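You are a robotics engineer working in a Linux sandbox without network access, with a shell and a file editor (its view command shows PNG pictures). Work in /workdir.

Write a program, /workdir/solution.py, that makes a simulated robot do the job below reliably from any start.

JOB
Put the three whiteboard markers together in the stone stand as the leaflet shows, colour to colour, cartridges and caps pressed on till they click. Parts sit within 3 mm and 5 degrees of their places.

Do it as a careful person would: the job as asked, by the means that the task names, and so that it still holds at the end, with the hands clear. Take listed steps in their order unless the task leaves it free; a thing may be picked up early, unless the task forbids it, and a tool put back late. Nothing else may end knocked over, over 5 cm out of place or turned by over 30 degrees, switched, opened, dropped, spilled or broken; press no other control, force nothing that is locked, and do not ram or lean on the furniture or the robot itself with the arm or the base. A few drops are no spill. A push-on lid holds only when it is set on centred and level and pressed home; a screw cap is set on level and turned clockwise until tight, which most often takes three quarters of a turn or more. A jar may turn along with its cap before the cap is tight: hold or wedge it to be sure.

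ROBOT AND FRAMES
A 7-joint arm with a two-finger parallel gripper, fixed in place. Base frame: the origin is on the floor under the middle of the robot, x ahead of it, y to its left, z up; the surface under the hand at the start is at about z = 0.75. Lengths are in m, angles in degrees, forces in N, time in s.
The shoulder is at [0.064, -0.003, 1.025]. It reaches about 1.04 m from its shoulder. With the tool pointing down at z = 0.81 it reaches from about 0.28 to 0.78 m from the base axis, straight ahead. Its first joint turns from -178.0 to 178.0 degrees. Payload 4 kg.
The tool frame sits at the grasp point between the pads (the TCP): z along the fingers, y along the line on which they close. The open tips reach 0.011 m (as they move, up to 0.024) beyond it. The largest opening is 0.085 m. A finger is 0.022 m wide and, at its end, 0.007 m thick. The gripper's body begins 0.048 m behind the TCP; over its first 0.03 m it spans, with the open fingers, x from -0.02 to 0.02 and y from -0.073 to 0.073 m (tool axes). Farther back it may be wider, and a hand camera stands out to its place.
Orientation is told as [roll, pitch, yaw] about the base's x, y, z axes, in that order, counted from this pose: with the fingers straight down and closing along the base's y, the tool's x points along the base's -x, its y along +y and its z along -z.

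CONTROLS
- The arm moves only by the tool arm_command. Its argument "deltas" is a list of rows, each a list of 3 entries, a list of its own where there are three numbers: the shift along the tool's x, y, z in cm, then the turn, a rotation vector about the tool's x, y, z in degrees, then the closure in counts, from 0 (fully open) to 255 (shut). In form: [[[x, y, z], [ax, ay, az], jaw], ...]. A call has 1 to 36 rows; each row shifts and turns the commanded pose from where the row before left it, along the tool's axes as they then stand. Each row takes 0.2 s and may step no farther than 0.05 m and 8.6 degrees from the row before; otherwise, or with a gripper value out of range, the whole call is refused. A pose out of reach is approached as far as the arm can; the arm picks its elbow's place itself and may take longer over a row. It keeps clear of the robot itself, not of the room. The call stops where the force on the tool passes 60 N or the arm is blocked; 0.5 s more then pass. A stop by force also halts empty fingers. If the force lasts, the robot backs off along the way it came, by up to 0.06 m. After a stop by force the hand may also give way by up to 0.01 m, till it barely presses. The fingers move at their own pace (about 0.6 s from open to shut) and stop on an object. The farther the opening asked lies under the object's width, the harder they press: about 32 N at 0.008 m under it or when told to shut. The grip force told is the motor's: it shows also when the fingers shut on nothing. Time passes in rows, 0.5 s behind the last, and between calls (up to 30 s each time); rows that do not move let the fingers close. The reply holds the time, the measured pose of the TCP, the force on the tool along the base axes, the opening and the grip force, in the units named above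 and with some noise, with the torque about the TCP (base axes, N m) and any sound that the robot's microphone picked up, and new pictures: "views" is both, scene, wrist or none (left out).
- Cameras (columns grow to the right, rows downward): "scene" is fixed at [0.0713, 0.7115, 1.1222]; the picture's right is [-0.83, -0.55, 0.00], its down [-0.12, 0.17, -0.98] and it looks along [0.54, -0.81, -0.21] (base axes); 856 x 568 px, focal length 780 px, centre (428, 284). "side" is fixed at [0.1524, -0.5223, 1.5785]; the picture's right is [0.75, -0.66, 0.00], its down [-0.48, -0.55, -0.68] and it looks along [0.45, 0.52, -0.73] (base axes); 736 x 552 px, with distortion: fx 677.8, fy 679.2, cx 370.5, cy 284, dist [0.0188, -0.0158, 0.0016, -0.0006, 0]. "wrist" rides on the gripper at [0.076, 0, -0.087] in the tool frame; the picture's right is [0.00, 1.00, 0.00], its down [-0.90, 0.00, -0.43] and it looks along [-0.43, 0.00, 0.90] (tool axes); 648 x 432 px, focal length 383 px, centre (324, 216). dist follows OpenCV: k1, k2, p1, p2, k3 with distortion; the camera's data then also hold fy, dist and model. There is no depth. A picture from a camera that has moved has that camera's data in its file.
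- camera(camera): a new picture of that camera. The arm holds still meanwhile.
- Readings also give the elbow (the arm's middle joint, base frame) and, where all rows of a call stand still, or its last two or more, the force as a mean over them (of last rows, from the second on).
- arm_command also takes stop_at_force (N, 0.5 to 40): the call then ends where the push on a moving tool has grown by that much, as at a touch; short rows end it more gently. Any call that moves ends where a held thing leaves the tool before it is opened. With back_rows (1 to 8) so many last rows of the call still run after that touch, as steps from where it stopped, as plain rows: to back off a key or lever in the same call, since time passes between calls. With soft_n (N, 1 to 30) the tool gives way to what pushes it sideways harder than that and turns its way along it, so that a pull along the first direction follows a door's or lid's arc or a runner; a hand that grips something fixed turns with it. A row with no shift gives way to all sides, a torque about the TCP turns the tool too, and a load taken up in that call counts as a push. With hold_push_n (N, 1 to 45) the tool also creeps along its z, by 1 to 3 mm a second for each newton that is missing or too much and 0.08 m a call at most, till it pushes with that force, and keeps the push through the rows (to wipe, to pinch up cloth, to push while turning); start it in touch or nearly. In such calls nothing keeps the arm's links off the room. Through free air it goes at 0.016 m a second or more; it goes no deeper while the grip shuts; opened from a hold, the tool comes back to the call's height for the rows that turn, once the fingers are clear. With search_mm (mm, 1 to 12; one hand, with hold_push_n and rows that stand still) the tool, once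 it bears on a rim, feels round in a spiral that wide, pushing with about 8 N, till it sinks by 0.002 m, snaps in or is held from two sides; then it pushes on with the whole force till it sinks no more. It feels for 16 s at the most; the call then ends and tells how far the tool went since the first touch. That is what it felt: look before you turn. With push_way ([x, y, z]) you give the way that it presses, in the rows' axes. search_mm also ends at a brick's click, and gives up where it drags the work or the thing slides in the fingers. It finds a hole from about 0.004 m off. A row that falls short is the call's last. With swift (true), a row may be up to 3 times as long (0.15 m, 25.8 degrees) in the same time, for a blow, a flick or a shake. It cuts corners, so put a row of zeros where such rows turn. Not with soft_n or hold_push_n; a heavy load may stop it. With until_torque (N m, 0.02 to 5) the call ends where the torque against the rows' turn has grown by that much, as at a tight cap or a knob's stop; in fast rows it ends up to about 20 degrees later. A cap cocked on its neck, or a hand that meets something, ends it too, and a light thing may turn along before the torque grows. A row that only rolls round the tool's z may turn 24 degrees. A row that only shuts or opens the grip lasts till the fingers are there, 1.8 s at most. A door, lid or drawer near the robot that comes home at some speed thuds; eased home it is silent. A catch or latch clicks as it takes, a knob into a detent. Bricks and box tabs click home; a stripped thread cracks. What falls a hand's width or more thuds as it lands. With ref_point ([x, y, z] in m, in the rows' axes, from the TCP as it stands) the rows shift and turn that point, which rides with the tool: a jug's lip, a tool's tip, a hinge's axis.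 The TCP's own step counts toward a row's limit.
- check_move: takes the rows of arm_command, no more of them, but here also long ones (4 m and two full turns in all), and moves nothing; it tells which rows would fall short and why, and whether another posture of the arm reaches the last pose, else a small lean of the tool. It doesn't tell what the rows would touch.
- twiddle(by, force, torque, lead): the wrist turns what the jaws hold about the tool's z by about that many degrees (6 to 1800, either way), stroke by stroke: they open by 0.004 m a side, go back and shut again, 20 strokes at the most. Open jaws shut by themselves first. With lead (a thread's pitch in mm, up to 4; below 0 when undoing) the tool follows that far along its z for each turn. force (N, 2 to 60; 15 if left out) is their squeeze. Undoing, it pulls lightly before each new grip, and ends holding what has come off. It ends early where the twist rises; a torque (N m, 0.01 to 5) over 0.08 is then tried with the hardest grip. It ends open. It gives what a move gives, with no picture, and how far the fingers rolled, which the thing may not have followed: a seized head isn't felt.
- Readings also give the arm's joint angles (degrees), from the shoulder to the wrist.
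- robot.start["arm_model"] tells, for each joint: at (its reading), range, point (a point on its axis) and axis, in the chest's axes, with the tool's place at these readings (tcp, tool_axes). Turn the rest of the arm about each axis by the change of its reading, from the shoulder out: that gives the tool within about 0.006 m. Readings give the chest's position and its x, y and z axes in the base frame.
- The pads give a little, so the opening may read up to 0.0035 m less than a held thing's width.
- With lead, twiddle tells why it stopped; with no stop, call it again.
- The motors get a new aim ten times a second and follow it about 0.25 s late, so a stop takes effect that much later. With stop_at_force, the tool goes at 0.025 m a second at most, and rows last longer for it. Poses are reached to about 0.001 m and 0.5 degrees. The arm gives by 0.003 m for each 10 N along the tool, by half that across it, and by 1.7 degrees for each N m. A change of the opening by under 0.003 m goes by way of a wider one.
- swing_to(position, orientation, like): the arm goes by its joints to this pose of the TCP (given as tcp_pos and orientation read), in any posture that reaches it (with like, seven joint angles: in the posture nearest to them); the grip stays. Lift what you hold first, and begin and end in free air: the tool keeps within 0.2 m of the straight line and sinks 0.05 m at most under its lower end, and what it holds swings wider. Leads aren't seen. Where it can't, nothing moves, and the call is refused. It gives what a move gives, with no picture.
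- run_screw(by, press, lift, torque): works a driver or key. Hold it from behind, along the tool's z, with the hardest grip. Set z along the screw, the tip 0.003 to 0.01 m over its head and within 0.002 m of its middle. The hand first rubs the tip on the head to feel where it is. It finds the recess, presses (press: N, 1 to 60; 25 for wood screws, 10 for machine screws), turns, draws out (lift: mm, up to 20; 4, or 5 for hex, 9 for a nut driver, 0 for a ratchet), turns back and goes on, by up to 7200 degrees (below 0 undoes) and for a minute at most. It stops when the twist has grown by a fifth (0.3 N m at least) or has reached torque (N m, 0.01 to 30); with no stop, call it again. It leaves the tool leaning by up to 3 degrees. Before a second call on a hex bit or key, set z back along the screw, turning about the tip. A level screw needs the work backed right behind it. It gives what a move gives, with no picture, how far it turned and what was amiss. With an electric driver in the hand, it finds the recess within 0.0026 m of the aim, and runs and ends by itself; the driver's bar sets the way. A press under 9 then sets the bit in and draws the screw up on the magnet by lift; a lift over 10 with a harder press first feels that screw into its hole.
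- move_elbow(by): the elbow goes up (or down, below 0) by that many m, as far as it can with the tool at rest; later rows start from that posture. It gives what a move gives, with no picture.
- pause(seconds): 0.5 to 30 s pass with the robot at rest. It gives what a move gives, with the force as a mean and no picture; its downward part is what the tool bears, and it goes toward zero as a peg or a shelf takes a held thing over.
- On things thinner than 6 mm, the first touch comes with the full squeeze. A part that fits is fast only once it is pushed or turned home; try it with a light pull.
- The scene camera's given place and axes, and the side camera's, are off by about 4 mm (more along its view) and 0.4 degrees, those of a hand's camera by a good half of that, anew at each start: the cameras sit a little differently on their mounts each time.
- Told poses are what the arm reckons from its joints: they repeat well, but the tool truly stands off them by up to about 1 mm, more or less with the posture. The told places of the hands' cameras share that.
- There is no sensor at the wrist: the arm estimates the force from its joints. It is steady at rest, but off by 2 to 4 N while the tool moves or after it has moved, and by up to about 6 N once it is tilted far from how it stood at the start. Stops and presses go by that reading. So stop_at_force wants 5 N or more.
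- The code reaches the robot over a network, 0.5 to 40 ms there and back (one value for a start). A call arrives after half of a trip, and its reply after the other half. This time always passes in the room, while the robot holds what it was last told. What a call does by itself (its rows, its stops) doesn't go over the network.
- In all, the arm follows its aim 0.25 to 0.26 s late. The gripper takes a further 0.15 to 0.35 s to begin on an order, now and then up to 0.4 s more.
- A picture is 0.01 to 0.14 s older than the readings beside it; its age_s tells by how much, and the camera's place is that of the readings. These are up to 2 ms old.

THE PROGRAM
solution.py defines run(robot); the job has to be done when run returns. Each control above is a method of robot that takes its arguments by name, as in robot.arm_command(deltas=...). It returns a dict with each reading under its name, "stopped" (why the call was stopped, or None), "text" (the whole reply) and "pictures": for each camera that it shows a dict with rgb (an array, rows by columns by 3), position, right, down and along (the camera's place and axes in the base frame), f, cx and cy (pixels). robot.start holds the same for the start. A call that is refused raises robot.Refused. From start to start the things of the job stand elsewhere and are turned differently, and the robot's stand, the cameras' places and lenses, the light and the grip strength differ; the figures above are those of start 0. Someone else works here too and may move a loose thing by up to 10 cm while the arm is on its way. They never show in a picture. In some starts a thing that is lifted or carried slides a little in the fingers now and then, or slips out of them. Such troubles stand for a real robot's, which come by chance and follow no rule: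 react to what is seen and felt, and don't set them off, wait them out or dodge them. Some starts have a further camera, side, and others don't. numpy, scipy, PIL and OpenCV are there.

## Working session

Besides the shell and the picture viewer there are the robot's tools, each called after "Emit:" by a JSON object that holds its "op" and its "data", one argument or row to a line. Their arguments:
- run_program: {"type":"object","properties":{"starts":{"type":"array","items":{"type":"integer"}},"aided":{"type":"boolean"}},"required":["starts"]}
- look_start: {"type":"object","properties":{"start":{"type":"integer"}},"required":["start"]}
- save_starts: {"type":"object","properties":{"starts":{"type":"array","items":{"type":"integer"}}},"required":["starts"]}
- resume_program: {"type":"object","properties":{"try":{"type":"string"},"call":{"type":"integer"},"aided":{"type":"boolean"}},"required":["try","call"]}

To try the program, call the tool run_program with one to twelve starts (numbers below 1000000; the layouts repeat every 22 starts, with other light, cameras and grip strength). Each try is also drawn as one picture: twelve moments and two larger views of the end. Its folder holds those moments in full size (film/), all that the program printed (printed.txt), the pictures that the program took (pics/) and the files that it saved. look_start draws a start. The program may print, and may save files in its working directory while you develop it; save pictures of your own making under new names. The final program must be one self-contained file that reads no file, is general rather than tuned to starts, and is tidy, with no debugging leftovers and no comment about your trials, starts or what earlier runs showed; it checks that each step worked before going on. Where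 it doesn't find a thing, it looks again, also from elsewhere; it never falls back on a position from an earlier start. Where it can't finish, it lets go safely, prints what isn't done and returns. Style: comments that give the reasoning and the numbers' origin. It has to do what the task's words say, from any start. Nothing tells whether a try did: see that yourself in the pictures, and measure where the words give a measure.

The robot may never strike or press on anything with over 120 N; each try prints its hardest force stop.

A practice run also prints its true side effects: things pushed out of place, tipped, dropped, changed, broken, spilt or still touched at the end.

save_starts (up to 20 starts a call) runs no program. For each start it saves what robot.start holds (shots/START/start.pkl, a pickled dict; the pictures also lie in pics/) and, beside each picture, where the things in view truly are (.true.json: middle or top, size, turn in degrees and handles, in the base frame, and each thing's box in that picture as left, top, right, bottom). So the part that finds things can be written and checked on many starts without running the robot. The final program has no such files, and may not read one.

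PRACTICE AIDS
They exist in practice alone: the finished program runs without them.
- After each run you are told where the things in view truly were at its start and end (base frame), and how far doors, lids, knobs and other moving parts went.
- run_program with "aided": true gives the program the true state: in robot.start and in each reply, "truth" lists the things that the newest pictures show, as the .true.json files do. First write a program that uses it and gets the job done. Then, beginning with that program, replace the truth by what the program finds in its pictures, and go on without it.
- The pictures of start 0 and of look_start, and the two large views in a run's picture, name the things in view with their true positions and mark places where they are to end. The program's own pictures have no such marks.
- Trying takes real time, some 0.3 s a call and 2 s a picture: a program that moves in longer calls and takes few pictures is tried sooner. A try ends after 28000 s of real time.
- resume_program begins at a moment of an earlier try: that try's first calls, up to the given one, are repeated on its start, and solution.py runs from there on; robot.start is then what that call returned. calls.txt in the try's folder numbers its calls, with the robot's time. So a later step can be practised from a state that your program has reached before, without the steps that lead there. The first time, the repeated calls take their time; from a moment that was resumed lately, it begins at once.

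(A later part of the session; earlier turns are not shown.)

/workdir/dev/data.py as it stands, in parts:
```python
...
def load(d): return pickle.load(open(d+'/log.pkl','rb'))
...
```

```bash
cd /workdir && cat > dev/moves.py <<'E'
import pickle,sys,numpy as np
for d in sys.argv[1:]:
    L=pickle.load(open(d+'/log.pkl','rb')); last={}; gap=0.085; print(d)
    held=False
    for i,(t,r) in enumerate(L):
        gap=r.get('finger_gap',gap)
        for x in r.get('truth',[]) or []:
            if 'centre' not in x: continue
            c=np.array(x['centre']); n=x['name']
            if n in last and np.linalg.norm(c-last[n][1])>0.004:
                P=np.array([q.get('tcp_pos',[9,9,9]) for _,q in L[last[n][0]:i+1]]); G=np.array([q.get('finger_gap',1) for _,q in L[last[n][0]:i+1]])
                dist=np.linalg.norm(P-last[n][1],axis=1)
                if not ((dist<0.075)&(G<0.0205)).any(): print('  ',n,'calls',last[n][0],i,last[n][1],'->',c,'tilt',x.get('tilt'),'min tcp dist %.3f'%dist.min())
            last[n]=(i,c)
E
python3 dev/moves.py runs/016* runs/015* | cut -c1-170
```

```text
runs/016_start67
   wooden bead calls 0 0 [0.5   0.351 0.771] -> [0.486 0.358 0.771] tilt 0 min tcp dist 0.257
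   wooden bead calls 0 0 [0.486 0.358 0.771] -> [0.515 0.344 0.771] tilt 0 min tcp dist 0.257
   wooden bead calls 0 0 [0.515 0.344 0.771] -> [0.529 0.337 0.771] tilt 0 min tcp dist 0.258
   wooden bead calls 0 0 [0.529 0.337 0.771] -> [0.509 0.364 0.771] tilt 0 min tcp dist 0.260
   wooden bead calls 0 0 [0.509 0.364 0.771] -> [0.495 0.371 0.771] tilt 0 min tcp dist 0.262
   wooden bead calls 0 0 [0.495 0.371 0.771] -> [0.543 0.33  0.771] tilt 0 min tcp dist 0.262
   wooden bead calls 8 8 [0.543 0.33  0.771] -> [0.529 0.337 0.771] tilt 0 min tcp dist 0.395
   wooden bead calls 8 8 [0.529 0.337 0.771] -> [0.551 0.343 0.771] tilt 0 min tcp dist 0.401
   wooden bead calls 8 8 [0.551 0.343 0.771] -> [0.515 0.344 0.771] tilt 0 min tcp dist 0.407
   wooden bead calls 8 9 [0.515 0.344 0.771] -> [0.543 0.33  0.771] tilt 0 min tcp dist 0.407
   wooden bead calls 9 9 [0.543 0.33  0.771] -> [0.529 0.337 0.771] tilt 0 min tcp dist 0.395
   wooden bead calls 9 9 [0.529 0.337 0.771] -> [0.551 0.343 0.771] tilt 0 min tcp dist 0.401
   wooden bead calls 9 9 [0.551 0.343 0.771] -> [0.515 0.344 0.771] tilt 0 min tcp dist 0.407
   wooden bead calls 9 10 [0.515 0.344 0.771] -> [0.543 0.33  0.771] tilt 0 min tcp dist 0.407
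   wooden bead calls 10 10 [0.543 0.33  0.771] -> [0.529 0.337 0.771] tilt 0 min tcp dist 0.395
   wooden bead calls 10 10 [0.529 0.337 0.771] -> [0.551 0.343 0.771] tilt 0 min tcp dist 0.401
   wooden bead calls 10 10 [0.551 0.343 0.771] -> [0.515 0.344 0.771] tilt 0 min tcp dist 0.407
   wooden bead calls 10 11 [0.515 0.344 0.771] -> [0.543 0.33  0.771] tilt 0 min tcp dist 0.407
   wooden bead calls 11 11 [0.543 0.33  0.771] -> [0.529 0.337 0.771] tilt 0 min tcp dist 0.395
   wooden bead calls 11 11 [0.529 0.337 0.771] -> [0.551 0.343 0.771] tilt 0 min tcp dist 0.401
   wooden bead calls 11 11 [0.551 0.343 0.771] -> [0.515 0.344 0.771] tilt 0 min tcp dist 0.407
   wooden bead calls 11 12 [0.515 0.344 0.771] -> [0.543 0.33  0.771] tilt 0 min tcp dist 0.407
   wooden bead calls 14 14 [0.543 0.33  0.771] -> [0.529 0.337 0.771] tilt 0 min tcp dist 0.392
   wooden bead calls 14 14 [0.529 0.337 0.771] -> [0.515 0.344 0.771] tilt 0 min tcp dist 0.396
   wooden bead calls 14 14 [0.515 0.344 0.771] -> [0.551 0.343 0.771] tilt 0 min tcp dist 0.401
   wooden bead calls 14 15 [0.551 0.343 0.771] -> [0.543 0.33  0.771] tilt 0 min tcp dist 0.404
   wooden bead calls 15 15 [0.543 0.33  0.771] -> [0.529 0.337 0.771] tilt 0 min tcp dist 0.392
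   wooden bead calls 15 15 [0.529 0.337 0.771] -> [0.515 0.344 0.771] tilt 0 min tcp dist 0.396
   wooden bead calls 15 15 [0.515 0.344 0.771] -> [0.551 0.343 0.771] tilt 0 min tcp dist 0.401
   wooden bead calls 15 16 [0.551 0.343 0.771] -> [0.543 0.33  0.771] tilt 0 min tcp dist 0.405
   wooden bead calls 16 16 [0.543 0.33  0.771] -> [0.529 0.337 0.771] tilt 0 min tcp dist 0.401
   wooden bead calls 16 16 [0.529 0.337 0.771] -> [0.551 0.343 0.771] tilt 0 min tcp dist 0.408
   wooden bead calls 16 16 [0.551 0.343 0.771] -> [0.515 0.344 0.771] tilt 0 min tcp dist 0.413
   wooden bead calls 16 17 [0.515 0.344 0.771] -> [0.543 0.33  0.771] tilt 0 min tcp dist 0.416
   wooden bead calls 17 17 [0.543 0.33  0.771] -> [0.529 0.337 0.771] tilt 0 min tcp dist 0.402
   wooden bead calls 17 17 [0.529 0.337 0.771] -> [0.551 0.343 0.771] tilt 0 min tcp dist 0.408
   wooden bead calls 17 17 [0.551 0.343 0.771] -> [0.515 0.344 0.771] tilt 0 min tcp dist 0.413
   wooden bead calls 17 18 [0.515 0.344 0.771] -> [0.486 0.358 0.771] tilt 0 min tcp dist 0.255
   wooden bead calls 18 18 [0.486 0.358 0.771] -> [0.5   0.351 0.771] tilt 0 min tcp dist 0.251
   wooden bead calls 18 18 [0.5   0.351 0.771] -> [0.515 0.344 0.771] tilt 0 min tcp dist 0.252
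   wooden bead calls 18 18 [0.515 0.344 0.771] -> [0.495 0.371 0.771] tilt 0 min tcp dist 0.255
   wooden bead calls 18 18 [0.495 0.371 0.771] -> [0.509 0.364 0.771] tilt 0 min tcp dist 0.257
   wooden bead calls 18 18 [0.509 0.364 0.771] -> [0.529 0.337 0.771] tilt 0 min tcp dist 0.258
   wooden bead calls 18 18 [0.529 0.337 0.771] -> [0.523 0.357 0.771] tilt 0 min tcp dist 0.259
   wooden bead calls 18 19 [0.523 0.357 0.771] -> [0.486 0.358 0.771] tilt 0 min tcp dist 0.261
   wooden bead calls 19 19 [0.486 0.358 0.771] -> [0.5   0.351 0.771] tilt 0 min tcp dist 0.251
   wooden bead calls 19 19 [0.5   0.351 0.771] -> [0.515 0.344 0.771] tilt 0 min tcp dist 0.252
   wooden bead calls 19 19 [0.515 0.344 0.771] -> [0.495 0.371 0.771] tilt 0 min tcp dist 0.255
   wooden bead calls 19 19 [0.495 0.371 0.771] -> [0.509 0.364 0.771] tilt 0 min tcp dist 0.257
   wooden bead calls 19 19 [0.509 0.364 0.771] -> [0.529 0.337 0.771] tilt 0 min tcp dist 0.258
   wooden bead calls 19 19 [0.529 0.337 0.771] -> [0.523 0.357 0.771] tilt 0 min tcp dist 0.259
   wooden bead calls 19 20 [0.523 0.357 0.771] -> [0.529 0.337 0.771] tilt 0 min tcp dist 0.261
   wooden bead calls 20 20 [0.529 0.337 0.771] -> [0.515 0.344 0.771] tilt 0 min tcp dist 0.317
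   wooden bead calls 20 20 [0.515 0.344 0.771] -> [0.543 0.33  0.771] tilt 0 min tcp dist 0.317
   wooden bead calls 20 20 [0.543 0.33  0.771] -> [0.5   0.351 0.771] tilt 0 min tcp dist 0.318
   wooden bead calls 20 20 [0.5   0.351 0.771] -> [0.486 0.358 0.771] tilt 0 min tcp dist 0.318
   wooden bead calls 20 20 [0.486 0.358 0.771] -> [0.523 0.357 0.771] tilt 0 min tcp dist 0.320
   wooden bead calls 20 20 [0.523 0.357 0.771] -> [0.538 0.35  0.771] tilt 0 min tcp dist 0.328
   wooden bead calls 20 21 [0.538 0.35  0.771] -> [0.529 0.337 0.771] tilt 0 min tcp dist 0.327
   wooden bead calls 21 21 [0.529 0.337 0.771] -> [0.515 0.344 0.771] tilt 0 min tcp dist 0.317
   wooden bead calls 21 21 [0.515 0.344 0.771] -> [0.543 0.33  0.771] tilt 0 min tcp dist 0.317
   wooden bead calls 21 21 [0.543 0.33  0.771] -> [0.5   0.351 0.771] tilt 0 min tcp dist 0.317
   wooden bead calls 21 21 [0.5   0.351 0.771] -> [0.486 0.358 0.771] tilt 0 min tcp dist 0.318
   wooden bead calls 21 21 [0.486 0.358 0.771] -> [0.523 0.357 0.771] tilt 0 min tcp dist 0.319
   wooden bead calls 21 21 [0.523 0.357 0.771] -> [0.538 0.35  0.771] tilt 0 min tcp dist 0.327
   wooden bead calls 21 22 [0.538 0.35  0.771] -> [0.543 0.33  0.771] tilt 0 min tcp dist 0.327
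   wooden bead calls 22 22 [0.543 0.33  0.771] -> [0.529 0.337 0.771] tilt 0 min tcp dist 0.412
   wooden bead calls 22 22 [0.529 0.337 0.771] -> [0.515 0.344 0.771] tilt 0 min tcp dist 0.414
   wooden bead calls 22 22 [0.515 0.344 0.771] -> [0.5   0.351 0.771] tilt 0 min tcp dist 0.416
   wooden bead calls 22 22 [0.5   0.351 0.771] -> [0.486 0.358 0.771] tilt 0 min tcp dist 0.419
   wooden bead calls 22 23 [0.486 0.358 0.771] -> [0.543 0.33  0.771] tilt 0 min tcp dist 0.422
   wooden bead calls 23 23 [0.543 0.33  0.771] -> [0.529 0.337 0.771] tilt 0 min tcp dist 0.411
   wooden bead calls 23 23 [0.529 0.337 0.771] -> [0.515 0.344 0.771] tilt 0 min tcp dist 0.413
   wooden bead calls 23 23 [0.515 0.344 0.771] -> [0.5   0.351 0.771] tilt 0 min tcp dist 0.415
   wooden bead calls 23 23 [0.5   0.351 0.771] -> [0.486 0.358 0.771] tilt 0 min tcp dist 0.418
   wooden bead calls 23 36 [0.486 0.358 0.771] -> [0.543 0.33  0.771] tilt 0 min tcp dist 0.410
   wooden bead calls 36 36 [0.543 0.33  0.771] -> [0.529 0.337 0.771] tilt 0 min tcp dist 0.383
   wooden bead calls 36 36 [0.529 0.337 0.771] -> [0.551 0.343 0.771] tilt 0 min tcp dist 0.389
   wooden bead calls 36 36 [0.551 0.343 0.771] -> [0.515 0.344 0.771] tilt 0 min tcp dist 0.394
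   wooden bead calls 36 37 [0.515 0.344 0.771] -> [0.543 0.33  0.771] tilt 0 min tcp dist 0.396
   wooden bead calls 37 37 [0.543 0.33  0.771] -> [0.529 0.337 0.771] tilt 0 min tcp dist 0.383
   wooden bead calls 37 37 [0.529 0.337 0.771] -> [0.551 0.343 0.771] tilt 0 min tcp dist 0.389
   wooden bead calls 37 37 [0.551 0.343 0.771] -> [0.515 0.344 0.771] tilt 0 min tcp dist 0.394
   wooden bead calls 37 38 [0.515 0.344 0.771] -> [0.543 0.33  0.771] tilt 0 min tcp dist 0.287
   wooden bead calls 38 38 [0.543 0.33  0.771] -> [0.529 0.337 0.771] tilt 0 min tcp dist 0.277
   wooden bead calls 38 38 [0.529 0.337 0.771] -> [0.551 0.343 0.771] tilt 0 min tcp dist 0.282
   wooden bead calls 38 38 [0.551 0.343 0.771] -> [0.515 0.344 0.771] tilt 0 min tcp dist 0.285
   wooden bead calls 38 38 [0.515 0.344 0.771] -> [0.538 0.35  0.771] tilt 0 min tcp dist 0.287
   wooden bead calls 38 38 [0.538 0.35  0.771] -> [0.5   0.351 0.771] tilt 0 min tcp dist 0.290
   wooden bead calls 38 39 [0.5   0.351 0.771] -> [0.543 0.33  0.771] tilt 0 min tcp dist 0.294
   wooden bead calls 39 39 [0.543 0.33  0.771] -> [0.529 0.337 0.771] tilt 0 min tcp dist 0.277
   wooden bead calls 39 39 [0.529 0.337 0.771] -> [0.551 0.343 0.771] tilt 0 min tcp dist 0.282
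   wooden bead calls 39 39 [0.551 0.343 0.771] -> [0.515 0.344 0.771] tilt 0 min tcp dist 0.286
   wooden bead calls 39 39 [0.515 0.344 0.771] -> [0.538 0.35  0.771] tilt 0 min tcp dist 0.287
   wooden bead calls 39 39 [0.538 0.35  0.771] -> [0.5   0.351 0.771] tilt 0 min tcp dist 0.290
   wooden bead calls 39 40 [0.5   0.351 0.771] -> [0.543 0.33  0.771] tilt 0 min tcp dist 0.226
   wooden bead calls 40 40 [0.543 0.33  0.771] -> [0.529 0.337 0.771] tilt 0 min tcp dist 0.218
   wooden bead calls 40 40 [0.529 0.337 0.771] -> [0.551 0.343 0.771] tilt 0 min tcp dist 0.219
   wooden bead calls 40 40 [0.551 0.343 0.771] -> [0.538 0.35  0.771] tilt 0 min tcp dist 0.220
   wooden bead calls 40 40 [0.538 0.35  0.771] -> [0.515 0.344 0.771] tilt 0 min tcp dist 0.221
   wooden bead calls 40 40 [0.515 0.344 0.771] -> [0.557 0.357 0.771] tilt 0 min tcp dist 0.222
   wooden bead calls 40 41 [0.557 0.357 0.771] -> [0.543 0.33  0.771] tilt 0 min tcp dist 0.223
   wooden bead calls 41 41 [0.543 0.33  0.771] -> [0.529 0.337 0.771] tilt 0 min tcp dist 0.218
   wooden bead calls 41 41 [0.529 0.337 0.771] -> [0.551 0.343 0.771] tilt 0 min tcp dist 0.219
   wooden bead calls 41 41 [0.551 0.343 0.771] -> [0.538 0.35  0.771] tilt 0 min tcp dist 0.220
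   wooden bead calls 41 41 [0.538 0.35  0.771] -> [0.515 0.344 0.771] tilt 0 min tcp dist 0.222
   wooden bead calls 41 41 [0.515 0.344 0.771] -> [0.557 0.357 0.771] tilt 0 min tcp dist 0.222
   wooden bead calls 41 42 [0.557 0.357 0.771] -> [0.529 0.337 0.771] tilt 0 min tcp dist 0.180
   wooden bead calls 42 42 [0.529 0.337 0.771] -> [0.515 0.344 0.771] tilt 0 min tcp dist 0.164
   wooden bead calls 42 42 [0.515 0.344 0.771] -> [0.543 0.33  0.771] tilt 0 min tcp dist 0.165
   wooden bead calls 42 42 [0.543 0.33  0.771] -> [0.5   0.351 0.771] tilt 0 min tcp dist 0.166
   wooden bead calls 42 42 [0.5   0.351 0.771] -> [0.486 0.358 0.771] tilt 0 min tcp dist 0.166
   wooden bead calls 42 42 [0.486 0.358 0.771] -> [0.523 0.357 0.771] tilt 0 min tcp dist 0.169
   wooden bead calls 42 42 [0.523 0.357 0.771] -> [0.538 0.35  0.771] tilt 0 min tcp dist 0.171
   wooden bead calls 42 43 [0.538 0.35  0.771] -> [0.529 0.337 0.771] tilt 0 min tcp dist 0.171
   wooden bead calls 43 43 [0.529 0.337 0.771] -> [0.515 0.344 0.771] tilt 0 min tcp dist 0.164
   wooden bead calls 43 43 [0.515 0.344 0.771] -> [0.543 0.33  0.771] tilt 0 min tcp dist 0.165
   wooden bead calls 43 43 [0.543 0.33  0.771] -> [0.5   0.351 0.771] tilt 0 min tcp dist 0.166
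   wooden bead calls 43 43 [0.5   0.351 0.771] -> [0.486 0.358 0.771] tilt 0 min tcp dist 0.166
   wooden bead calls 43 43 [0.486 0.358 0.771] -> [0.523 0.357 0.771] tilt 0 min tcp dist 0.169
   wooden bead calls 43 43 [0.523 0.357 0.771] -> [0.538 0.35  0.771] tilt 0 min tcp dist 0.171
   wooden bead calls 43 44 [0.538 0.35  0.771] -> [0.543 0.33  0.771] tilt 0 min tcp dist 0.171
   wooden bead calls 44 44 [0.543 0.33  0.771] -> [0.529 0.337 0.771] tilt 0 min tcp dist 0.299
   wooden bead calls 44 44 [0.529 0.337 0.771] -> [0.551 0.343 0.771] tilt 0 min tcp dist 0.306
   wooden bead calls 44 44 [0.551 0.343 0.771] -> [0.515 0.344 0.771] tilt 0 min tcp dist 0.310
   wooden bead calls 44 45 [0.515 0.344 0.771] -> [0.543 0.33  0.771] tilt 0 min tcp dist 0.314
   wooden bead calls 45 45 [0.543 0.33  0.771] -> [0.529 0.337 0.771] tilt 0 min tcp dist 0.299
   wooden bead calls 45 45 [0.529 0.337 0.771] -> [0.551 0.343 0.771] tilt 0 min tcp dist 0.307
   wooden bead calls 45 45 [0.551 0.343 0.771] -> [0.515 0.344 0.771] tilt 0 min tcp dist 0.310
   wooden bead calls 45 46 [0.515 0.344 0.771] -> [0.543 0.33  0.771] tilt 0 min tcp dist 0.314
   wooden bead calls 46 46 [0.543 0.33  0.771] -> [0.529 0.337 0.771] tilt 0 min tcp dist 14.643
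   wooden bead calls 46 46 [0.529 0.337 0.771] -> [0.551 0.343 0.771] tilt 0 min tcp dist 14.647
   wooden bead calls 46 46 [0.551 0.343 0.771] -> [0.515 0.344 0.771] tilt 0 min tcp dist 14.630
   wooden bead calls 46 47 [0.515 0.344 0.771] -> [0.543 0.33  0.771] tilt 0 min tcp dist 0.199
   wooden bead calls 47 47 [0.543 0.33  0.771] -> [0.551 0.343 0.771] tilt 0 min tcp dist 0.182
   wooden bead calls 47 47 [0.551 0.343 0.771] -> [0.529 0.337 0.771] tilt 0 min tcp dist 0.190
   wooden bead calls 47 47 [0.529 0.337 0.771] -> [0.538 0.35  0.771] tilt 0 min tcp dist 0.190
   wooden bead calls 47 47 [0.538 0.35  0.771] -> [0.515 0.344 0.771] tilt 0 min tcp dist 0.198
   wooden bead calls 47 47 [0.515 0.344 0.771] -> [0.557 0.357 0.771] tilt 0 min tcp dist 0.199
   wooden bead calls 47 47 [0.557 0.357 0.771] -> [0.523 0.357 0.771] tilt 0 min tcp dist 0.200
   wooden bead calls 47 48 [0.523 0.357 0.771] -> [0.543 0.33  0.771] tilt 0 min tcp dist 0.207
   wooden bead calls 48 48 [0.543 0.33  0.771] -> [0.551 0.343 0.771] tilt 0 min tcp dist 0.182
   wooden bead calls 48 48 [0.551 0.343 0.771] -> [0.529 0.337 0.771] tilt 0 min tcp dist 0.191
   wooden bead calls 48 48 [0.529 0.337 0.771] -> [0.538 0.35  0.771] tilt 0 min tcp dist 0.190
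   wooden bead calls 48 48 [0.538 0.35  0.771] -> [0.515 0.344 0.771] tilt 0 min tcp dist 0.198
   wooden bead calls 48 48 [0.515 0.344 0.771] -> [0.557 0.357 0.771] tilt 0 min tcp dist 0.200
   wooden bead calls 48 48 [0.557 0.357 0.771] -> [0.523 0.357 0.771] tilt 0 min tcp dist 0.201
   wooden bead calls 48 49 [0.523 0.357 0.771] -> [0.543 0.33  0.771] tilt 0 min tcp dist 0.207
   wooden bead calls 49 49 [0.543 0.33  0.771] -> [0.551 0.343 0.771] tilt 0 min tcp dist 0.182
   wooden bead calls 49 49 [0.551 0.343 0.771] -> [0.529 0.337 0.771] tilt 0 min tcp dist 0.191
   wooden bead calls 49 49 [0.529 0.337 0.771] -> [0.538 0.35  0.771] tilt 0 min tcp dist 0.191
   wooden bead calls 49 49 [0.538 0.35  0.771] -> [0.515 0.344 0.771] tilt 0 min tcp dist 0.198
   wooden bead calls 49 49 [0.515 0.344 0.771] -> [0.557 0.357 0.771] tilt 0 min tcp dist 0.200
   wooden bead calls 49 49 [0.557 0.357 0.771] -> [0.523 0.357 0.771] tilt 0 min tcp dist 0.201
   wooden bead calls 49 50 [0.523 0.357 0.771] -> [0.543 0.33  0.771] tilt 0 min tcp dist 0.207
   wooden bead calls 50 50 [0.543 0.33  0.771] -> [0.551 0.343 0.771] tilt 0 min tcp dist 0.182
   wooden bead calls 50 50 [0.551 0.343 0.771] -> [0.529 0.337 0.771] tilt 0 min tcp dist 0.190
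< truncated lines 159-20462 >
...  wooden bead calls 211 211 [0.543 0.33  0.771] -> [0.529 0.337 0.771] tilt 0 min tcp dist 0.301
   wooden bead calls 211 211 [0.529 0.337 0.771] -> [0.551 0.343 0.771] tilt 0 min tcp dist 0.308
   wooden bead calls 211 211 [0.551 0.343 0.771] -> [0.515 0.344 0.771] tilt 0 min tcp dist 0.312
   wooden bead calls 211 211 [0.515 0.344 0.771] -> [0.538 0.35  0.771] tilt 0 min tcp dist 0.315
   blue ink cartridge calls 226 227 [ 0.64  -0.235  0.858] -> [ 0.515 -0.083  0.975] tilt 1 min tcp dist 0.260
   wooden bead calls 211 239 [0.538 0.35  0.771] -> [0.543 0.33  0.771] tilt 0 min tcp dist 0.318
   wooden bead calls 239 239 [0.543 0.33  0.771] -> [0.529 0.337 0.771] tilt 0 min tcp dist 0.349
   wooden bead calls 239 239 [0.529 0.337 0.771] -> [0.551 0.343 0.771] tilt 0 min tcp dist 0.356
   wooden bead calls 239 239 [0.551 0.343 0.771] -> [0.515 0.344 0.771] tilt 0 min tcp dist 0.360
   wooden bead calls 239 240 [0.515 0.344 0.771] -> [0.543 0.33  0.771] tilt 0 min tcp dist 0.363
   wooden bead calls 240 240 [0.543 0.33  0.771] -> [0.529 0.337 0.771] tilt 0 min tcp dist 0.349
   wooden bead calls 240 240 [0.529 0.337 0.771] -> [0.551 0.343 0.771] tilt 0 min tcp dist 0.356
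   wooden bead calls 240 240 [0.551 0.343 0.771] -> [0.515 0.344 0.771] tilt 0 min tcp dist 0.360
   black ribbed cap calls 255 256 [ 0.545 -0.239  0.821] -> [0.515 0.036 0.939] tilt 0 min tcp dist 0.309
   wooden bead calls 240 256 [0.515 0.344 0.771] -> [0.543 0.33  0.771] tilt 0 min tcp dist 0.359
   wooden bead calls 256 256 [0.543 0.33  0.771] -> [0.529 0.337 0.771] tilt 0 min tcp dist 0.348
   wooden bead calls 256 256 [0.529 0.337 0.771] -> [0.515 0.344 0.771] tilt 0 min tcp dist 0.353
   wooden bead calls 256 256 [0.515 0.344 0.771] -> [0.551 0.343 0.771] tilt 0 min tcp dist 0.359
   wooden bead calls 256 257 [0.551 0.343 0.771] -> [0.543 0.33  0.771] tilt 0 min tcp dist 0.360
   wooden bead calls 257 257 [0.543 0.33  0.771] -> [0.529 0.337 0.771] tilt 0 min tcp dist 0.348
   wooden bead calls 257 257 [0.529 0.337 0.771] -> [0.515 0.344 0.771] tilt 0 min tcp dist 0.353
   wooden bead calls 257 257 [0.515 0.344 0.771] -> [0.551 0.343 0.771] tilt 0 min tcp dist 0.359
   wooden bead calls 257 258 [0.551 0.343 0.771] -> [0.543 0.33  0.771] tilt 0 min tcp dist 0.357
   wooden bead calls 258 258 [0.543 0.33  0.771] -> [0.529 0.337 0.771] tilt 0 min tcp dist 0.346
   wooden bead calls 258 258 [0.529 0.337 0.771] -> [0.551 0.343 0.771] tilt 0 min tcp dist 0.352
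   wooden bead calls 258 258 [0.551 0.343 0.771] -> [0.515 0.344 0.771] tilt 0 min tcp dist 0.357
   wooden bead calls 258 259 [0.515 0.344 0.771] -> [0.543 0.33  0.771] tilt 0 min tcp dist 0.358
   wooden bead calls 259 259 [0.543 0.33  0.771] -> [0.529 0.337 0.771] tilt 0 min tcp dist 0.346
   wooden bead calls 259 259 [0.529 0.337 0.771] -> [0.551 0.343 0.771] tilt 0 min tcp dist 0.352
   wooden bead calls 259 259 [0.551 0.343 0.771] -> [0.515 0.344 0.771] tilt 0 min tcp dist 0.357
   wooden bead calls 259 260 [0.515 0.344 0.771] -> [0.543 0.33  0.771] tilt 0 min tcp dist 0.358
   wooden bead calls 260 260 [0.543 0.33  0.771] -> [0.529 0.337 0.771] tilt 0 min tcp dist 0.343
   wooden bead calls 260 260 [0.529 0.337 0.771] -> [0.551 0.343 0.771] tilt 0 min tcp dist 0.351
   wooden bead calls 260 260 [0.551 0.343 0.771] -> [0.515 0.344 0.771] tilt 0 min tcp dist 0.352
   wooden bead calls 260 261 [0.515 0.344 0.771] -> [0.543 0.33  0.771] tilt 0 min tcp dist 0.358
   wooden bead calls 261 261 [0.543 0.33  0.771] -> [0.529 0.337 0.771] tilt 0 min tcp dist 0.341
   wooden bead calls 261 261 [0.529 0.337 0.771] -> [0.551 0.343 0.771] tilt 0 min tcp dist 0.349
   wooden bead calls 261 261 [0.551 0.343 0.771] -> [0.515 0.344 0.771] tilt 0 min tcp dist 0.351
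   wooden bead calls 261 262 [0.515 0.344 0.771] -> [0.543 0.33  0.771] tilt 0 min tcp dist 0.358
   wooden bead calls 262 262 [0.543 0.33  0.771] -> [0.529 0.337 0.771] tilt 0 min tcp dist 0.341
   wooden bead calls 262 262 [0.529 0.337 0.771] -> [0.551 0.343 0.771] tilt 0 min tcp dist 0.349
   wooden bead calls 262 262 [0.551 0.343 0.771] -> [0.515 0.344 0.771] tilt 0 min tcp dist 0.351
   wooden bead calls 262 263 [0.515 0.344 0.771] -> [0.543 0.33  0.771] tilt 0 min tcp dist 0.358
   wooden bead calls 263 263 [0.543 0.33  0.771] -> [0.529 0.337 0.771] tilt 0 min tcp dist 0.340
   wooden bead calls 263 263 [0.529 0.337 0.771] -> [0.551 0.343 0.771] tilt 0 min tcp dist 0.349
   wooden bead calls 263 263 [0.551 0.343 0.771] -> [0.515 0.344 0.771] tilt 0 min tcp dist 0.350
   wooden bead calls 263 264 [0.515 0.344 0.771] -> [0.543 0.33  0.771] tilt 0 min tcp dist 0.358
   wooden bead calls 264 264 [0.543 0.33  0.771] -> [0.529 0.337 0.771] tilt 0 min tcp dist 0.340
   wooden bead calls 264 264 [0.529 0.337 0.771] -> [0.551 0.343 0.771] tilt 0 min tcp dist 0.349
   wooden bead calls 264 264 [0.551 0.343 0.771] -> [0.515 0.344 0.771] tilt 0 min tcp dist 0.350
   wooden bead calls 264 265 [0.515 0.344 0.771] -> [0.543 0.33  0.771] tilt 0 min tcp dist 0.358
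   wooden bead calls 265 265 [0.543 0.33  0.771] -> [0.529 0.337 0.771] tilt 0 min tcp dist 0.342
   wooden bead calls 265 265 [0.529 0.337 0.771] -> [0.551 0.343 0.771] tilt 0 min tcp dist 0.351
   wooden bead calls 265 265 [0.551 0.343 0.771] -> [0.515 0.344 0.771] tilt 0 min tcp dist 0.352
   wooden bead calls 265 266 [0.515 0.344 0.771] -> [0.543 0.33  0.771] tilt 0 min tcp dist 0.358
   wooden bead calls 266 266 [0.543 0.33  0.771] -> [0.529 0.337 0.771] tilt 0 min tcp dist 0.340
   wooden bead calls 266 266 [0.529 0.337 0.771] -> [0.551 0.343 0.771] tilt 0 min tcp dist 0.349
   wooden bead calls 266 266 [0.551 0.343 0.771] -> [0.515 0.344 0.771] tilt 0 min tcp dist 0.350
   wooden bead calls 266 267 [0.515 0.344 0.771] -> [0.543 0.33  0.771] tilt 0 min tcp dist 0.352
   wooden bead calls 267 267 [0.543 0.33  0.771] -> [0.529 0.337 0.771] tilt 0 min tcp dist 0.334
   wooden bead calls 267 267 [0.529 0.337 0.771] -> [0.551 0.343 0.771] tilt 0 min tcp dist 0.343
   wooden bead calls 267 267 [0.551 0.343 0.771] -> [0.515 0.344 0.771] tilt 0 min tcp dist 0.344
   wooden bead calls 267 268 [0.515 0.344 0.771] -> [0.543 0.33  0.771] tilt 0 min tcp dist 0.342
   wooden bead calls 268 268 [0.543 0.33  0.771] -> [0.529 0.337 0.771] tilt 0 min tcp dist 0.324
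   wooden bead calls 268 268 [0.529 0.337 0.771] -> [0.551 0.343 0.771] tilt 0 min tcp dist 0.333
   wooden bead calls 268 268 [0.551 0.343 0.771] -> [0.515 0.344 0.771] tilt 0 min tcp dist 0.334
   wooden bead calls 268 269 [0.515 0.344 0.771] -> [0.543 0.33  0.771] tilt 0 min tcp dist 0.342
   wooden bead calls 269 269 [0.543 0.33  0.771] -> [0.529 0.337 0.771] tilt 0 min tcp dist 0.324
   wooden bead calls 269 269 [0.529 0.337 0.771] -> [0.551 0.343 0.771] tilt 0 min tcp dist 0.333
   wooden bead calls 269 269 [0.551 0.343 0.771] -> [0.515 0.344 0.771] tilt 0 min tcp dist 0.334
   wooden bead calls 269 270 [0.515 0.344 0.771] -> [0.543 0.33  0.771] tilt 0 min tcp dist 0.293
   wooden bead calls 270 270 [0.543 0.33  0.771] -> [0.529 0.337 0.771] tilt 0 min tcp dist 0.281
   wooden bead calls 270 270 [0.529 0.337 0.771] -> [0.551 0.343 0.771] tilt 0 min tcp dist 0.287
   wooden bead calls 270 270 [0.551 0.343 0.771] -> [0.515 0.344 0.771] tilt 0 min tcp dist 0.291
   wooden bead calls 270 270 [0.515 0.344 0.771] -> [0.538 0.35  0.771] tilt 0 min tcp dist 0.293
   wooden bead calls 270 271 [0.538 0.35  0.771] -> [0.543 0.33  0.771] tilt 0 min tcp dist 0.296
   wooden bead calls 271 271 [0.543 0.33  0.771] -> [0.529 0.337 0.771] tilt 0 min tcp dist 0.281
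   wooden bead calls 271 271 [0.529 0.337 0.771] -> [0.551 0.343 0.771] tilt 0 min tcp dist 0.287
   wooden bead calls 271 271 [0.551 0.343 0.771] -> [0.515 0.344 0.771] tilt 0 min tcp dist 0.291
   wooden bead calls 271 271 [0.515 0.344 0.771] -> [0.538 0.35  0.771] tilt 0 min tcp dist 0.293
   wooden bead calls 271 272 [0.538 0.35  0.771] -> [0.543 0.33  0.771] tilt 0 min tcp dist 0.296
   wooden bead calls 272 272 [0.543 0.33  0.771] -> [0.529 0.337 0.771] tilt 0 min tcp dist 0.424
   wooden bead calls 272 272 [0.529 0.337 0.771] -> [0.551 0.343 0.771] tilt 0 min tcp dist 0.431
   wooden bead calls 272 273 [0.551 0.343 0.771] -> [0.543 0.33  0.771] tilt 0 min tcp dist 0.436
   wooden bead calls 273 273 [0.543 0.33  0.771] -> [0.529 0.337 0.771] tilt 0 min tcp dist 0.424
   wooden bead calls 273 273 [0.529 0.337 0.771] -> [0.551 0.343 0.771] tilt 0 min tcp dist 0.431
   wooden bead calls 273 274 [0.551 0.343 0.771] -> [0.543 0.33  0.771] tilt 0 min tcp dist 0.436
   wooden bead calls 274 274 [0.543 0.33  0.771] -> [0.529 0.337 0.771] tilt 0 min tcp dist 0.443
   wooden bead calls 274 275 [0.529 0.337 0.771] -> [0.543 0.33  0.771] tilt 0 min tcp dist 0.448
   wooden bead calls 275 275 [0.543 0.33  0.771] -> [0.529 0.337 0.771] tilt 0 min tcp dist 0.443
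   red ribbed cap calls 286 287 [ 0.482 -0.216  0.821] -> [ 0.515 -0.022  0.949] tilt 0 min tcp dist 0.246
   wooden bead calls 275 287 [0.529 0.337 0.771] -> [0.543 0.33  0.771] tilt 0 min tcp dist 0.409
   wooden bead calls 287 287 [0.543 0.33  0.771] -> [0.529 0.337 0.771] tilt 0 min tcp dist 0.403
   wooden bead calls 287 287 [0.529 0.337 0.771] -> [0.515 0.344 0.771] tilt 0 min tcp dist 0.409
   wooden bead calls 287 288 [0.515 0.344 0.771] -> [0.543 0.33  0.771] tilt 0 min tcp dist 0.414
   wooden bead calls 288 288 [0.543 0.33  0.771] -> [0.529 0.337 0.771] tilt 0 min tcp dist 0.404
   wooden bead calls 288 288 [0.529 0.337 0.771] -> [0.515 0.344 0.771] tilt 0 min tcp dist 0.409
   wooden bead calls 288 289 [0.515 0.344 0.771] -> [0.543 0.33  0.771] tilt 0 min tcp dist 0.415
   wooden bead calls 289 289 [0.543 0.33  0.771] -> [0.529 0.337 0.771] tilt 0 min tcp dist 0.402
   wooden bead calls 289 289 [0.529 0.337 0.771] -> [0.551 0.343 0.771] tilt 0 min tcp dist 0.408
   wooden bead calls 289 290 [0.551 0.343 0.771] -> [0.543 0.33  0.771] tilt 0 min tcp dist 0.414
   wooden bead calls 290 290 [0.543 0.33  0.771] -> [0.529 0.337 0.771] tilt 0 min tcp dist 0.402
   wooden bead calls 290 290 [0.529 0.337 0.771] -> [0.551 0.343 0.771] tilt 0 min tcp dist 0.408
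   wooden bead calls 290 291 [0.551 0.343 0.771] -> [0.543 0.33  0.771] tilt 0 min tcp dist 0.406
   wooden bead calls 291 291 [0.543 0.33  0.771] -> [0.529 0.337 0.771] tilt 0 min tcp dist 0.395
   wooden bead calls 291 291 [0.529 0.337 0.771] -> [0.551 0.343 0.771] tilt 0 min tcp dist 0.404
   wooden bead calls 291 292 [0.551 0.343 0.771] -> [0.543 0.33  0.771] tilt 0 min tcp dist 0.404
   wooden bead calls 292 292 [0.543 0.33  0.771] -> [0.529 0.337 0.771] tilt 0 min tcp dist 0.394
   wooden bead calls 292 292 [0.529 0.337 0.771] -> [0.551 0.343 0.771] tilt 0 min tcp dist 0.402
   wooden bead calls 292 293 [0.551 0.343 0.771] -> [0.543 0.33  0.771] tilt 0 min tcp dist 0.404
   wooden bead calls 293 293 [0.543 0.33  0.771] -> [0.529 0.337 0.771] tilt 0 min tcp dist 0.394
   wooden bead calls 293 293 [0.529 0.337 0.771] -> [0.551 0.343 0.771] tilt 0 min tcp dist 0.402
   wooden bead calls 293 294 [0.551 0.343 0.771] -> [0.543 0.33  0.771] tilt 0 min tcp dist 0.404
   wooden bead calls 294 294 [0.543 0.33  0.771] -> [0.529 0.337 0.771] tilt 0 min tcp dist 0.394
   wooden bead calls 294 294 [0.529 0.337 0.771] -> [0.551 0.343 0.771] tilt 0 min tcp dist 0.402
   wooden bead calls 294 295 [0.551 0.343 0.771] -> [0.543 0.33  0.771] tilt 0 min tcp dist 0.404
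   wooden bead calls 295 295 [0.543 0.33  0.771] -> [0.529 0.337 0.771] tilt 0 min tcp dist 0.394
   wooden bead calls 295 295 [0.529 0.337 0.771] -> [0.551 0.343 0.771] tilt 0 min tcp dist 0.402
   wooden bead calls 295 296 [0.551 0.343 0.771] -> [0.543 0.33  0.771] tilt 0 min tcp dist 0.398
   wooden bead calls 296 296 [0.543 0.33  0.771] -> [0.529 0.337 0.771] tilt 0 min tcp dist 0.388
   wooden bead calls 296 296 [0.529 0.337 0.771] -> [0.551 0.343 0.771] tilt 0 min tcp dist 0.396
   wooden bead calls 296 297 [0.551 0.343 0.771] -> [0.543 0.33  0.771] tilt 0 min tcp dist 0.391
   wooden bead calls 297 297 [0.543 0.33  0.771] -> [0.529 0.337 0.771] tilt 0 min tcp dist 0.380
   wooden bead calls 297 297 [0.529 0.337 0.771] -> [0.551 0.343 0.771] tilt 0 min tcp dist 0.389
   wooden bead calls 297 298 [0.551 0.343 0.771] -> [0.543 0.33  0.771] tilt 0 min tcp dist 0.390
   wooden bead calls 298 298 [0.543 0.33  0.771] -> [0.529 0.337 0.771] tilt 0 min tcp dist 0.379
   wooden bead calls 298 298 [0.529 0.337 0.771] -> [0.551 0.343 0.771] tilt 0 min tcp dist 0.388
   wooden bead calls 298 299 [0.551 0.343 0.771] -> [0.543 0.33  0.771] tilt 0 min tcp dist 0.334
   wooden bead calls 299 299 [0.543 0.33  0.771] -> [0.529 0.337 0.771] tilt 0 min tcp dist 0.323
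   wooden bead calls 299 299 [0.529 0.337 0.771] -> [0.551 0.343 0.771] tilt 0 min tcp dist 0.329
   wooden bead calls 299 299 [0.551 0.343 0.771] -> [0.515 0.344 0.771] tilt 0 min tcp dist 0.334
   wooden bead calls 299 300 [0.515 0.344 0.771] -> [0.543 0.33  0.771] tilt 0 min tcp dist 0.336
   wooden bead calls 300 300 [0.543 0.33  0.771] -> [0.529 0.337 0.771] tilt 0 min tcp dist 0.323
   wooden bead calls 300 300 [0.529 0.337 0.771] -> [0.551 0.343 0.771] tilt 0 min tcp dist 0.329
   wooden bead calls 300 300 [0.551 0.343 0.771] -> [0.515 0.344 0.771] tilt 0 min tcp dist 0.334
   blue ribbed cap calls 321 322 [ 0.479 -0.336  0.821] -> [ 0.514 -0.082  0.949] tilt 1 min tcp dist 0.296
   wooden bead calls 300 337 [0.515 0.344 0.771] -> [0.543 0.33  0.771] tilt 0 min tcp dist 0.336
   wooden bead calls 337 337 [0.543 0.33  0.771] -> [0.529 0.337 0.771] tilt 0 min tcp dist 0.370
   wooden bead calls 337 337 [0.529 0.337 0.771] -> [0.551 0.343 0.771] tilt 0 min tcp dist 0.377
   wooden bead calls 337 337 [0.551 0.343 0.771] -> [0.515 0.344 0.771] tilt 0 min tcp dist 0.381
   wooden bead calls 337 338 [0.515 0.344 0.771] -> [0.543 0.33  0.771] tilt 0 min tcp dist 0.384
   wooden bead calls 338 338 [0.543 0.33  0.771] -> [0.529 0.337 0.771] tilt 0 min tcp dist 0.370
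   wooden bead calls 338 338 [0.529 0.337 0.771] -> [0.551 0.343 0.771] tilt 0 min tcp dist 0.377
   wooden bead calls 338 338 [0.551 0.343 0.771] -> [0.515 0.344 0.771] tilt 0 min tcp dist 0.381
   wooden bead calls 338 339 [0.515 0.344 0.771] -> [0.543 0.33  0.771] tilt 0 min tcp dist 0.336
   wooden bead calls 339 339 [0.543 0.33  0.771] -> [0.529 0.337 0.771] tilt 0 min tcp dist 0.323
   wooden bead calls 339 339 [0.529 0.337 0.771] -> [0.551 0.343 0.771] tilt 0 min tcp dist 0.329
   wooden bead calls 339 339 [0.551 0.343 0.771] -> [0.515 0.344 0.771] tilt 0 min tcp dist 0.334
   wooden bead calls 339 340 [0.515 0.344 0.771] -> [0.543 0.33  0.771] tilt 0 min tcp dist 0.336
   wooden bead calls 340 340 [0.543 0.33  0.771] -> [0.529 0.337 0.771] tilt 0 min tcp dist 0.323
   wooden bead calls 340 340 [0.529 0.337 0.771] -> [0.551 0.343 0.771] tilt 0 min tcp dist 0.329
   wooden bead calls 340 340 [0.551 0.343 0.771] -> [0.515 0.344 0.771] tilt 0 min tcp dist 0.334
```

```bash
cd /workdir && sed -i "s/if 'centre' not in x: continue/if 'centre' not in x or 'bead' in x['name']: continue/; s/if not ((dist<0.075)&(G<0.0205)).any()/if not ((dist<0.075)\&(G<0.0205)).any() and last[n][1][2]<0.8/" dev/moves.py && python3 dev/moves.py runs/016* runs/015* | grep -v "^runs/015" | cut -c1-150 | head -30
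```

```text
runs/016_start67
   red marker barrel calls 130 131 [ 0.471 -0.069  0.768] -> [ 0.465 -0.068  0.768] tilt 90 min tcp dist 0.210
   empty gel pen calls 293 294 [ 0.932 -0.409  0.755] -> [ 0.934 -0.389  0.755] tilt 89 min tcp dist 0.352
runs/016_start70
   blue ribbed cap calls 676 677 [ 0.527 -0.072  0.799] -> [ 0.637 -0.165  0.935] tilt 89 min tcp dist 0.205
   blue ribbed cap calls 976 977 [ 0.519 -0.073  0.798] -> [ 0.638 -0.166  0.934] tilt 93 min tcp dist 0.209
runs/016_start71
   blue ribbed cap calls 368 369 [ 0.52  -0.017  0.781] -> [ 0.493 -0.024  0.768] tilt 91 min tcp dist 0.177
   blue ribbed cap calls 369 370 [ 0.493 -0.024  0.768] -> [ 0.227 -0.027  0.759] tilt 91 min tcp dist 0.188
   blue ribbed cap calls 370 371 [ 0.227 -0.027  0.759] -> [ 0.261 -0.172  0.009] tilt 91 min tcp dist 0.332
   notebook calls 555 555 [0.587 0.363 0.76 ] -> [0.586 0.361 0.753] tilt 0 min tcp dist 0.218
   notebook calls 555 556 [0.586 0.361 0.753] -> [0.587 0.363 0.76 ] tilt 0 min tcp dist 0.225
   notebook calls 556 556 [0.587 0.363 0.76 ] -> [0.586 0.361 0.753] tilt 0 min tcp dist 0.218
   notebook calls 556 557 [0.586 0.361 0.753] -> [0.587 0.363 0.76 ] tilt 0 min tcp dist 0.225
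runs/016_start75
   red ribbed cap calls 490 491 [ 0.511 -0.113  0.759] -> [ 0.499 -0.11   0.759] tilt 91 min tcp dist 0.214
runs/016_start78
   red ribbed cap calls 233 234 [ 0.602 -0.082  0.781] -> [ 0.597 -0.082  0.781] tilt 0 min tcp dist 0.247
   black ribbed cap calls 310 311 [ 0.703 -0.097  0.768] -> [ 0.709 -0.097  0.768] tilt 91 min tcp dist 0.208
   empty gel pen calls 1075 1075 [ 1.032 -0.359  0.755] -> [ 1.034 -0.339  0.755] tilt 89 min tcp dist 0.396
   empty gel pen calls 1075 1076 [ 1.034 -0.339  0.755] -> [ 1.032 -0.359  0.755] tilt 89 min tcp dist 0.397
   empty gel pen calls 1076 1076 [ 1.032 -0.359  0.755] -> [ 1.034 -0.339  0.755] tilt 89 min tcp dist 0.397
   empty gel pen calls 1076 1077 [ 1.034 -0.339  0.755] -> [ 1.032 -0.359  0.755] tilt 89 min tcp dist 0.398
   empty gel pen calls 1077 1077 [ 1.032 -0.359  0.755] -> [ 1.034 -0.339  0.755] tilt 89 min tcp dist 14.801
runs/016_start80
   black ink cartridge calls 228 229 [ 0.582 -0.225  0.767] -> [ 0.561 -0.242  0.767] tilt 88 min tcp dist 0.248
   round eraser calls 329 329 [1.042 0.023 0.784] -> [1.052 0.01  0.765] tilt 10 min tcp dist 0.328
   round eraser calls 329 329 [1.052 0.01  0.765] -> [1.052 0.04  0.765] tilt 11 min tcp dist 0.338
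   round eraser calls 329 330 [1.052 0.04  0.765] -> [1.042 0.023 0.784] tilt 28 min tcp dist 0.345
   round eraser calls 330 330 [1.042 0.023 0.784] -> [1.052 0.01  0.765] tilt 10 min tcp dist 0.328
```

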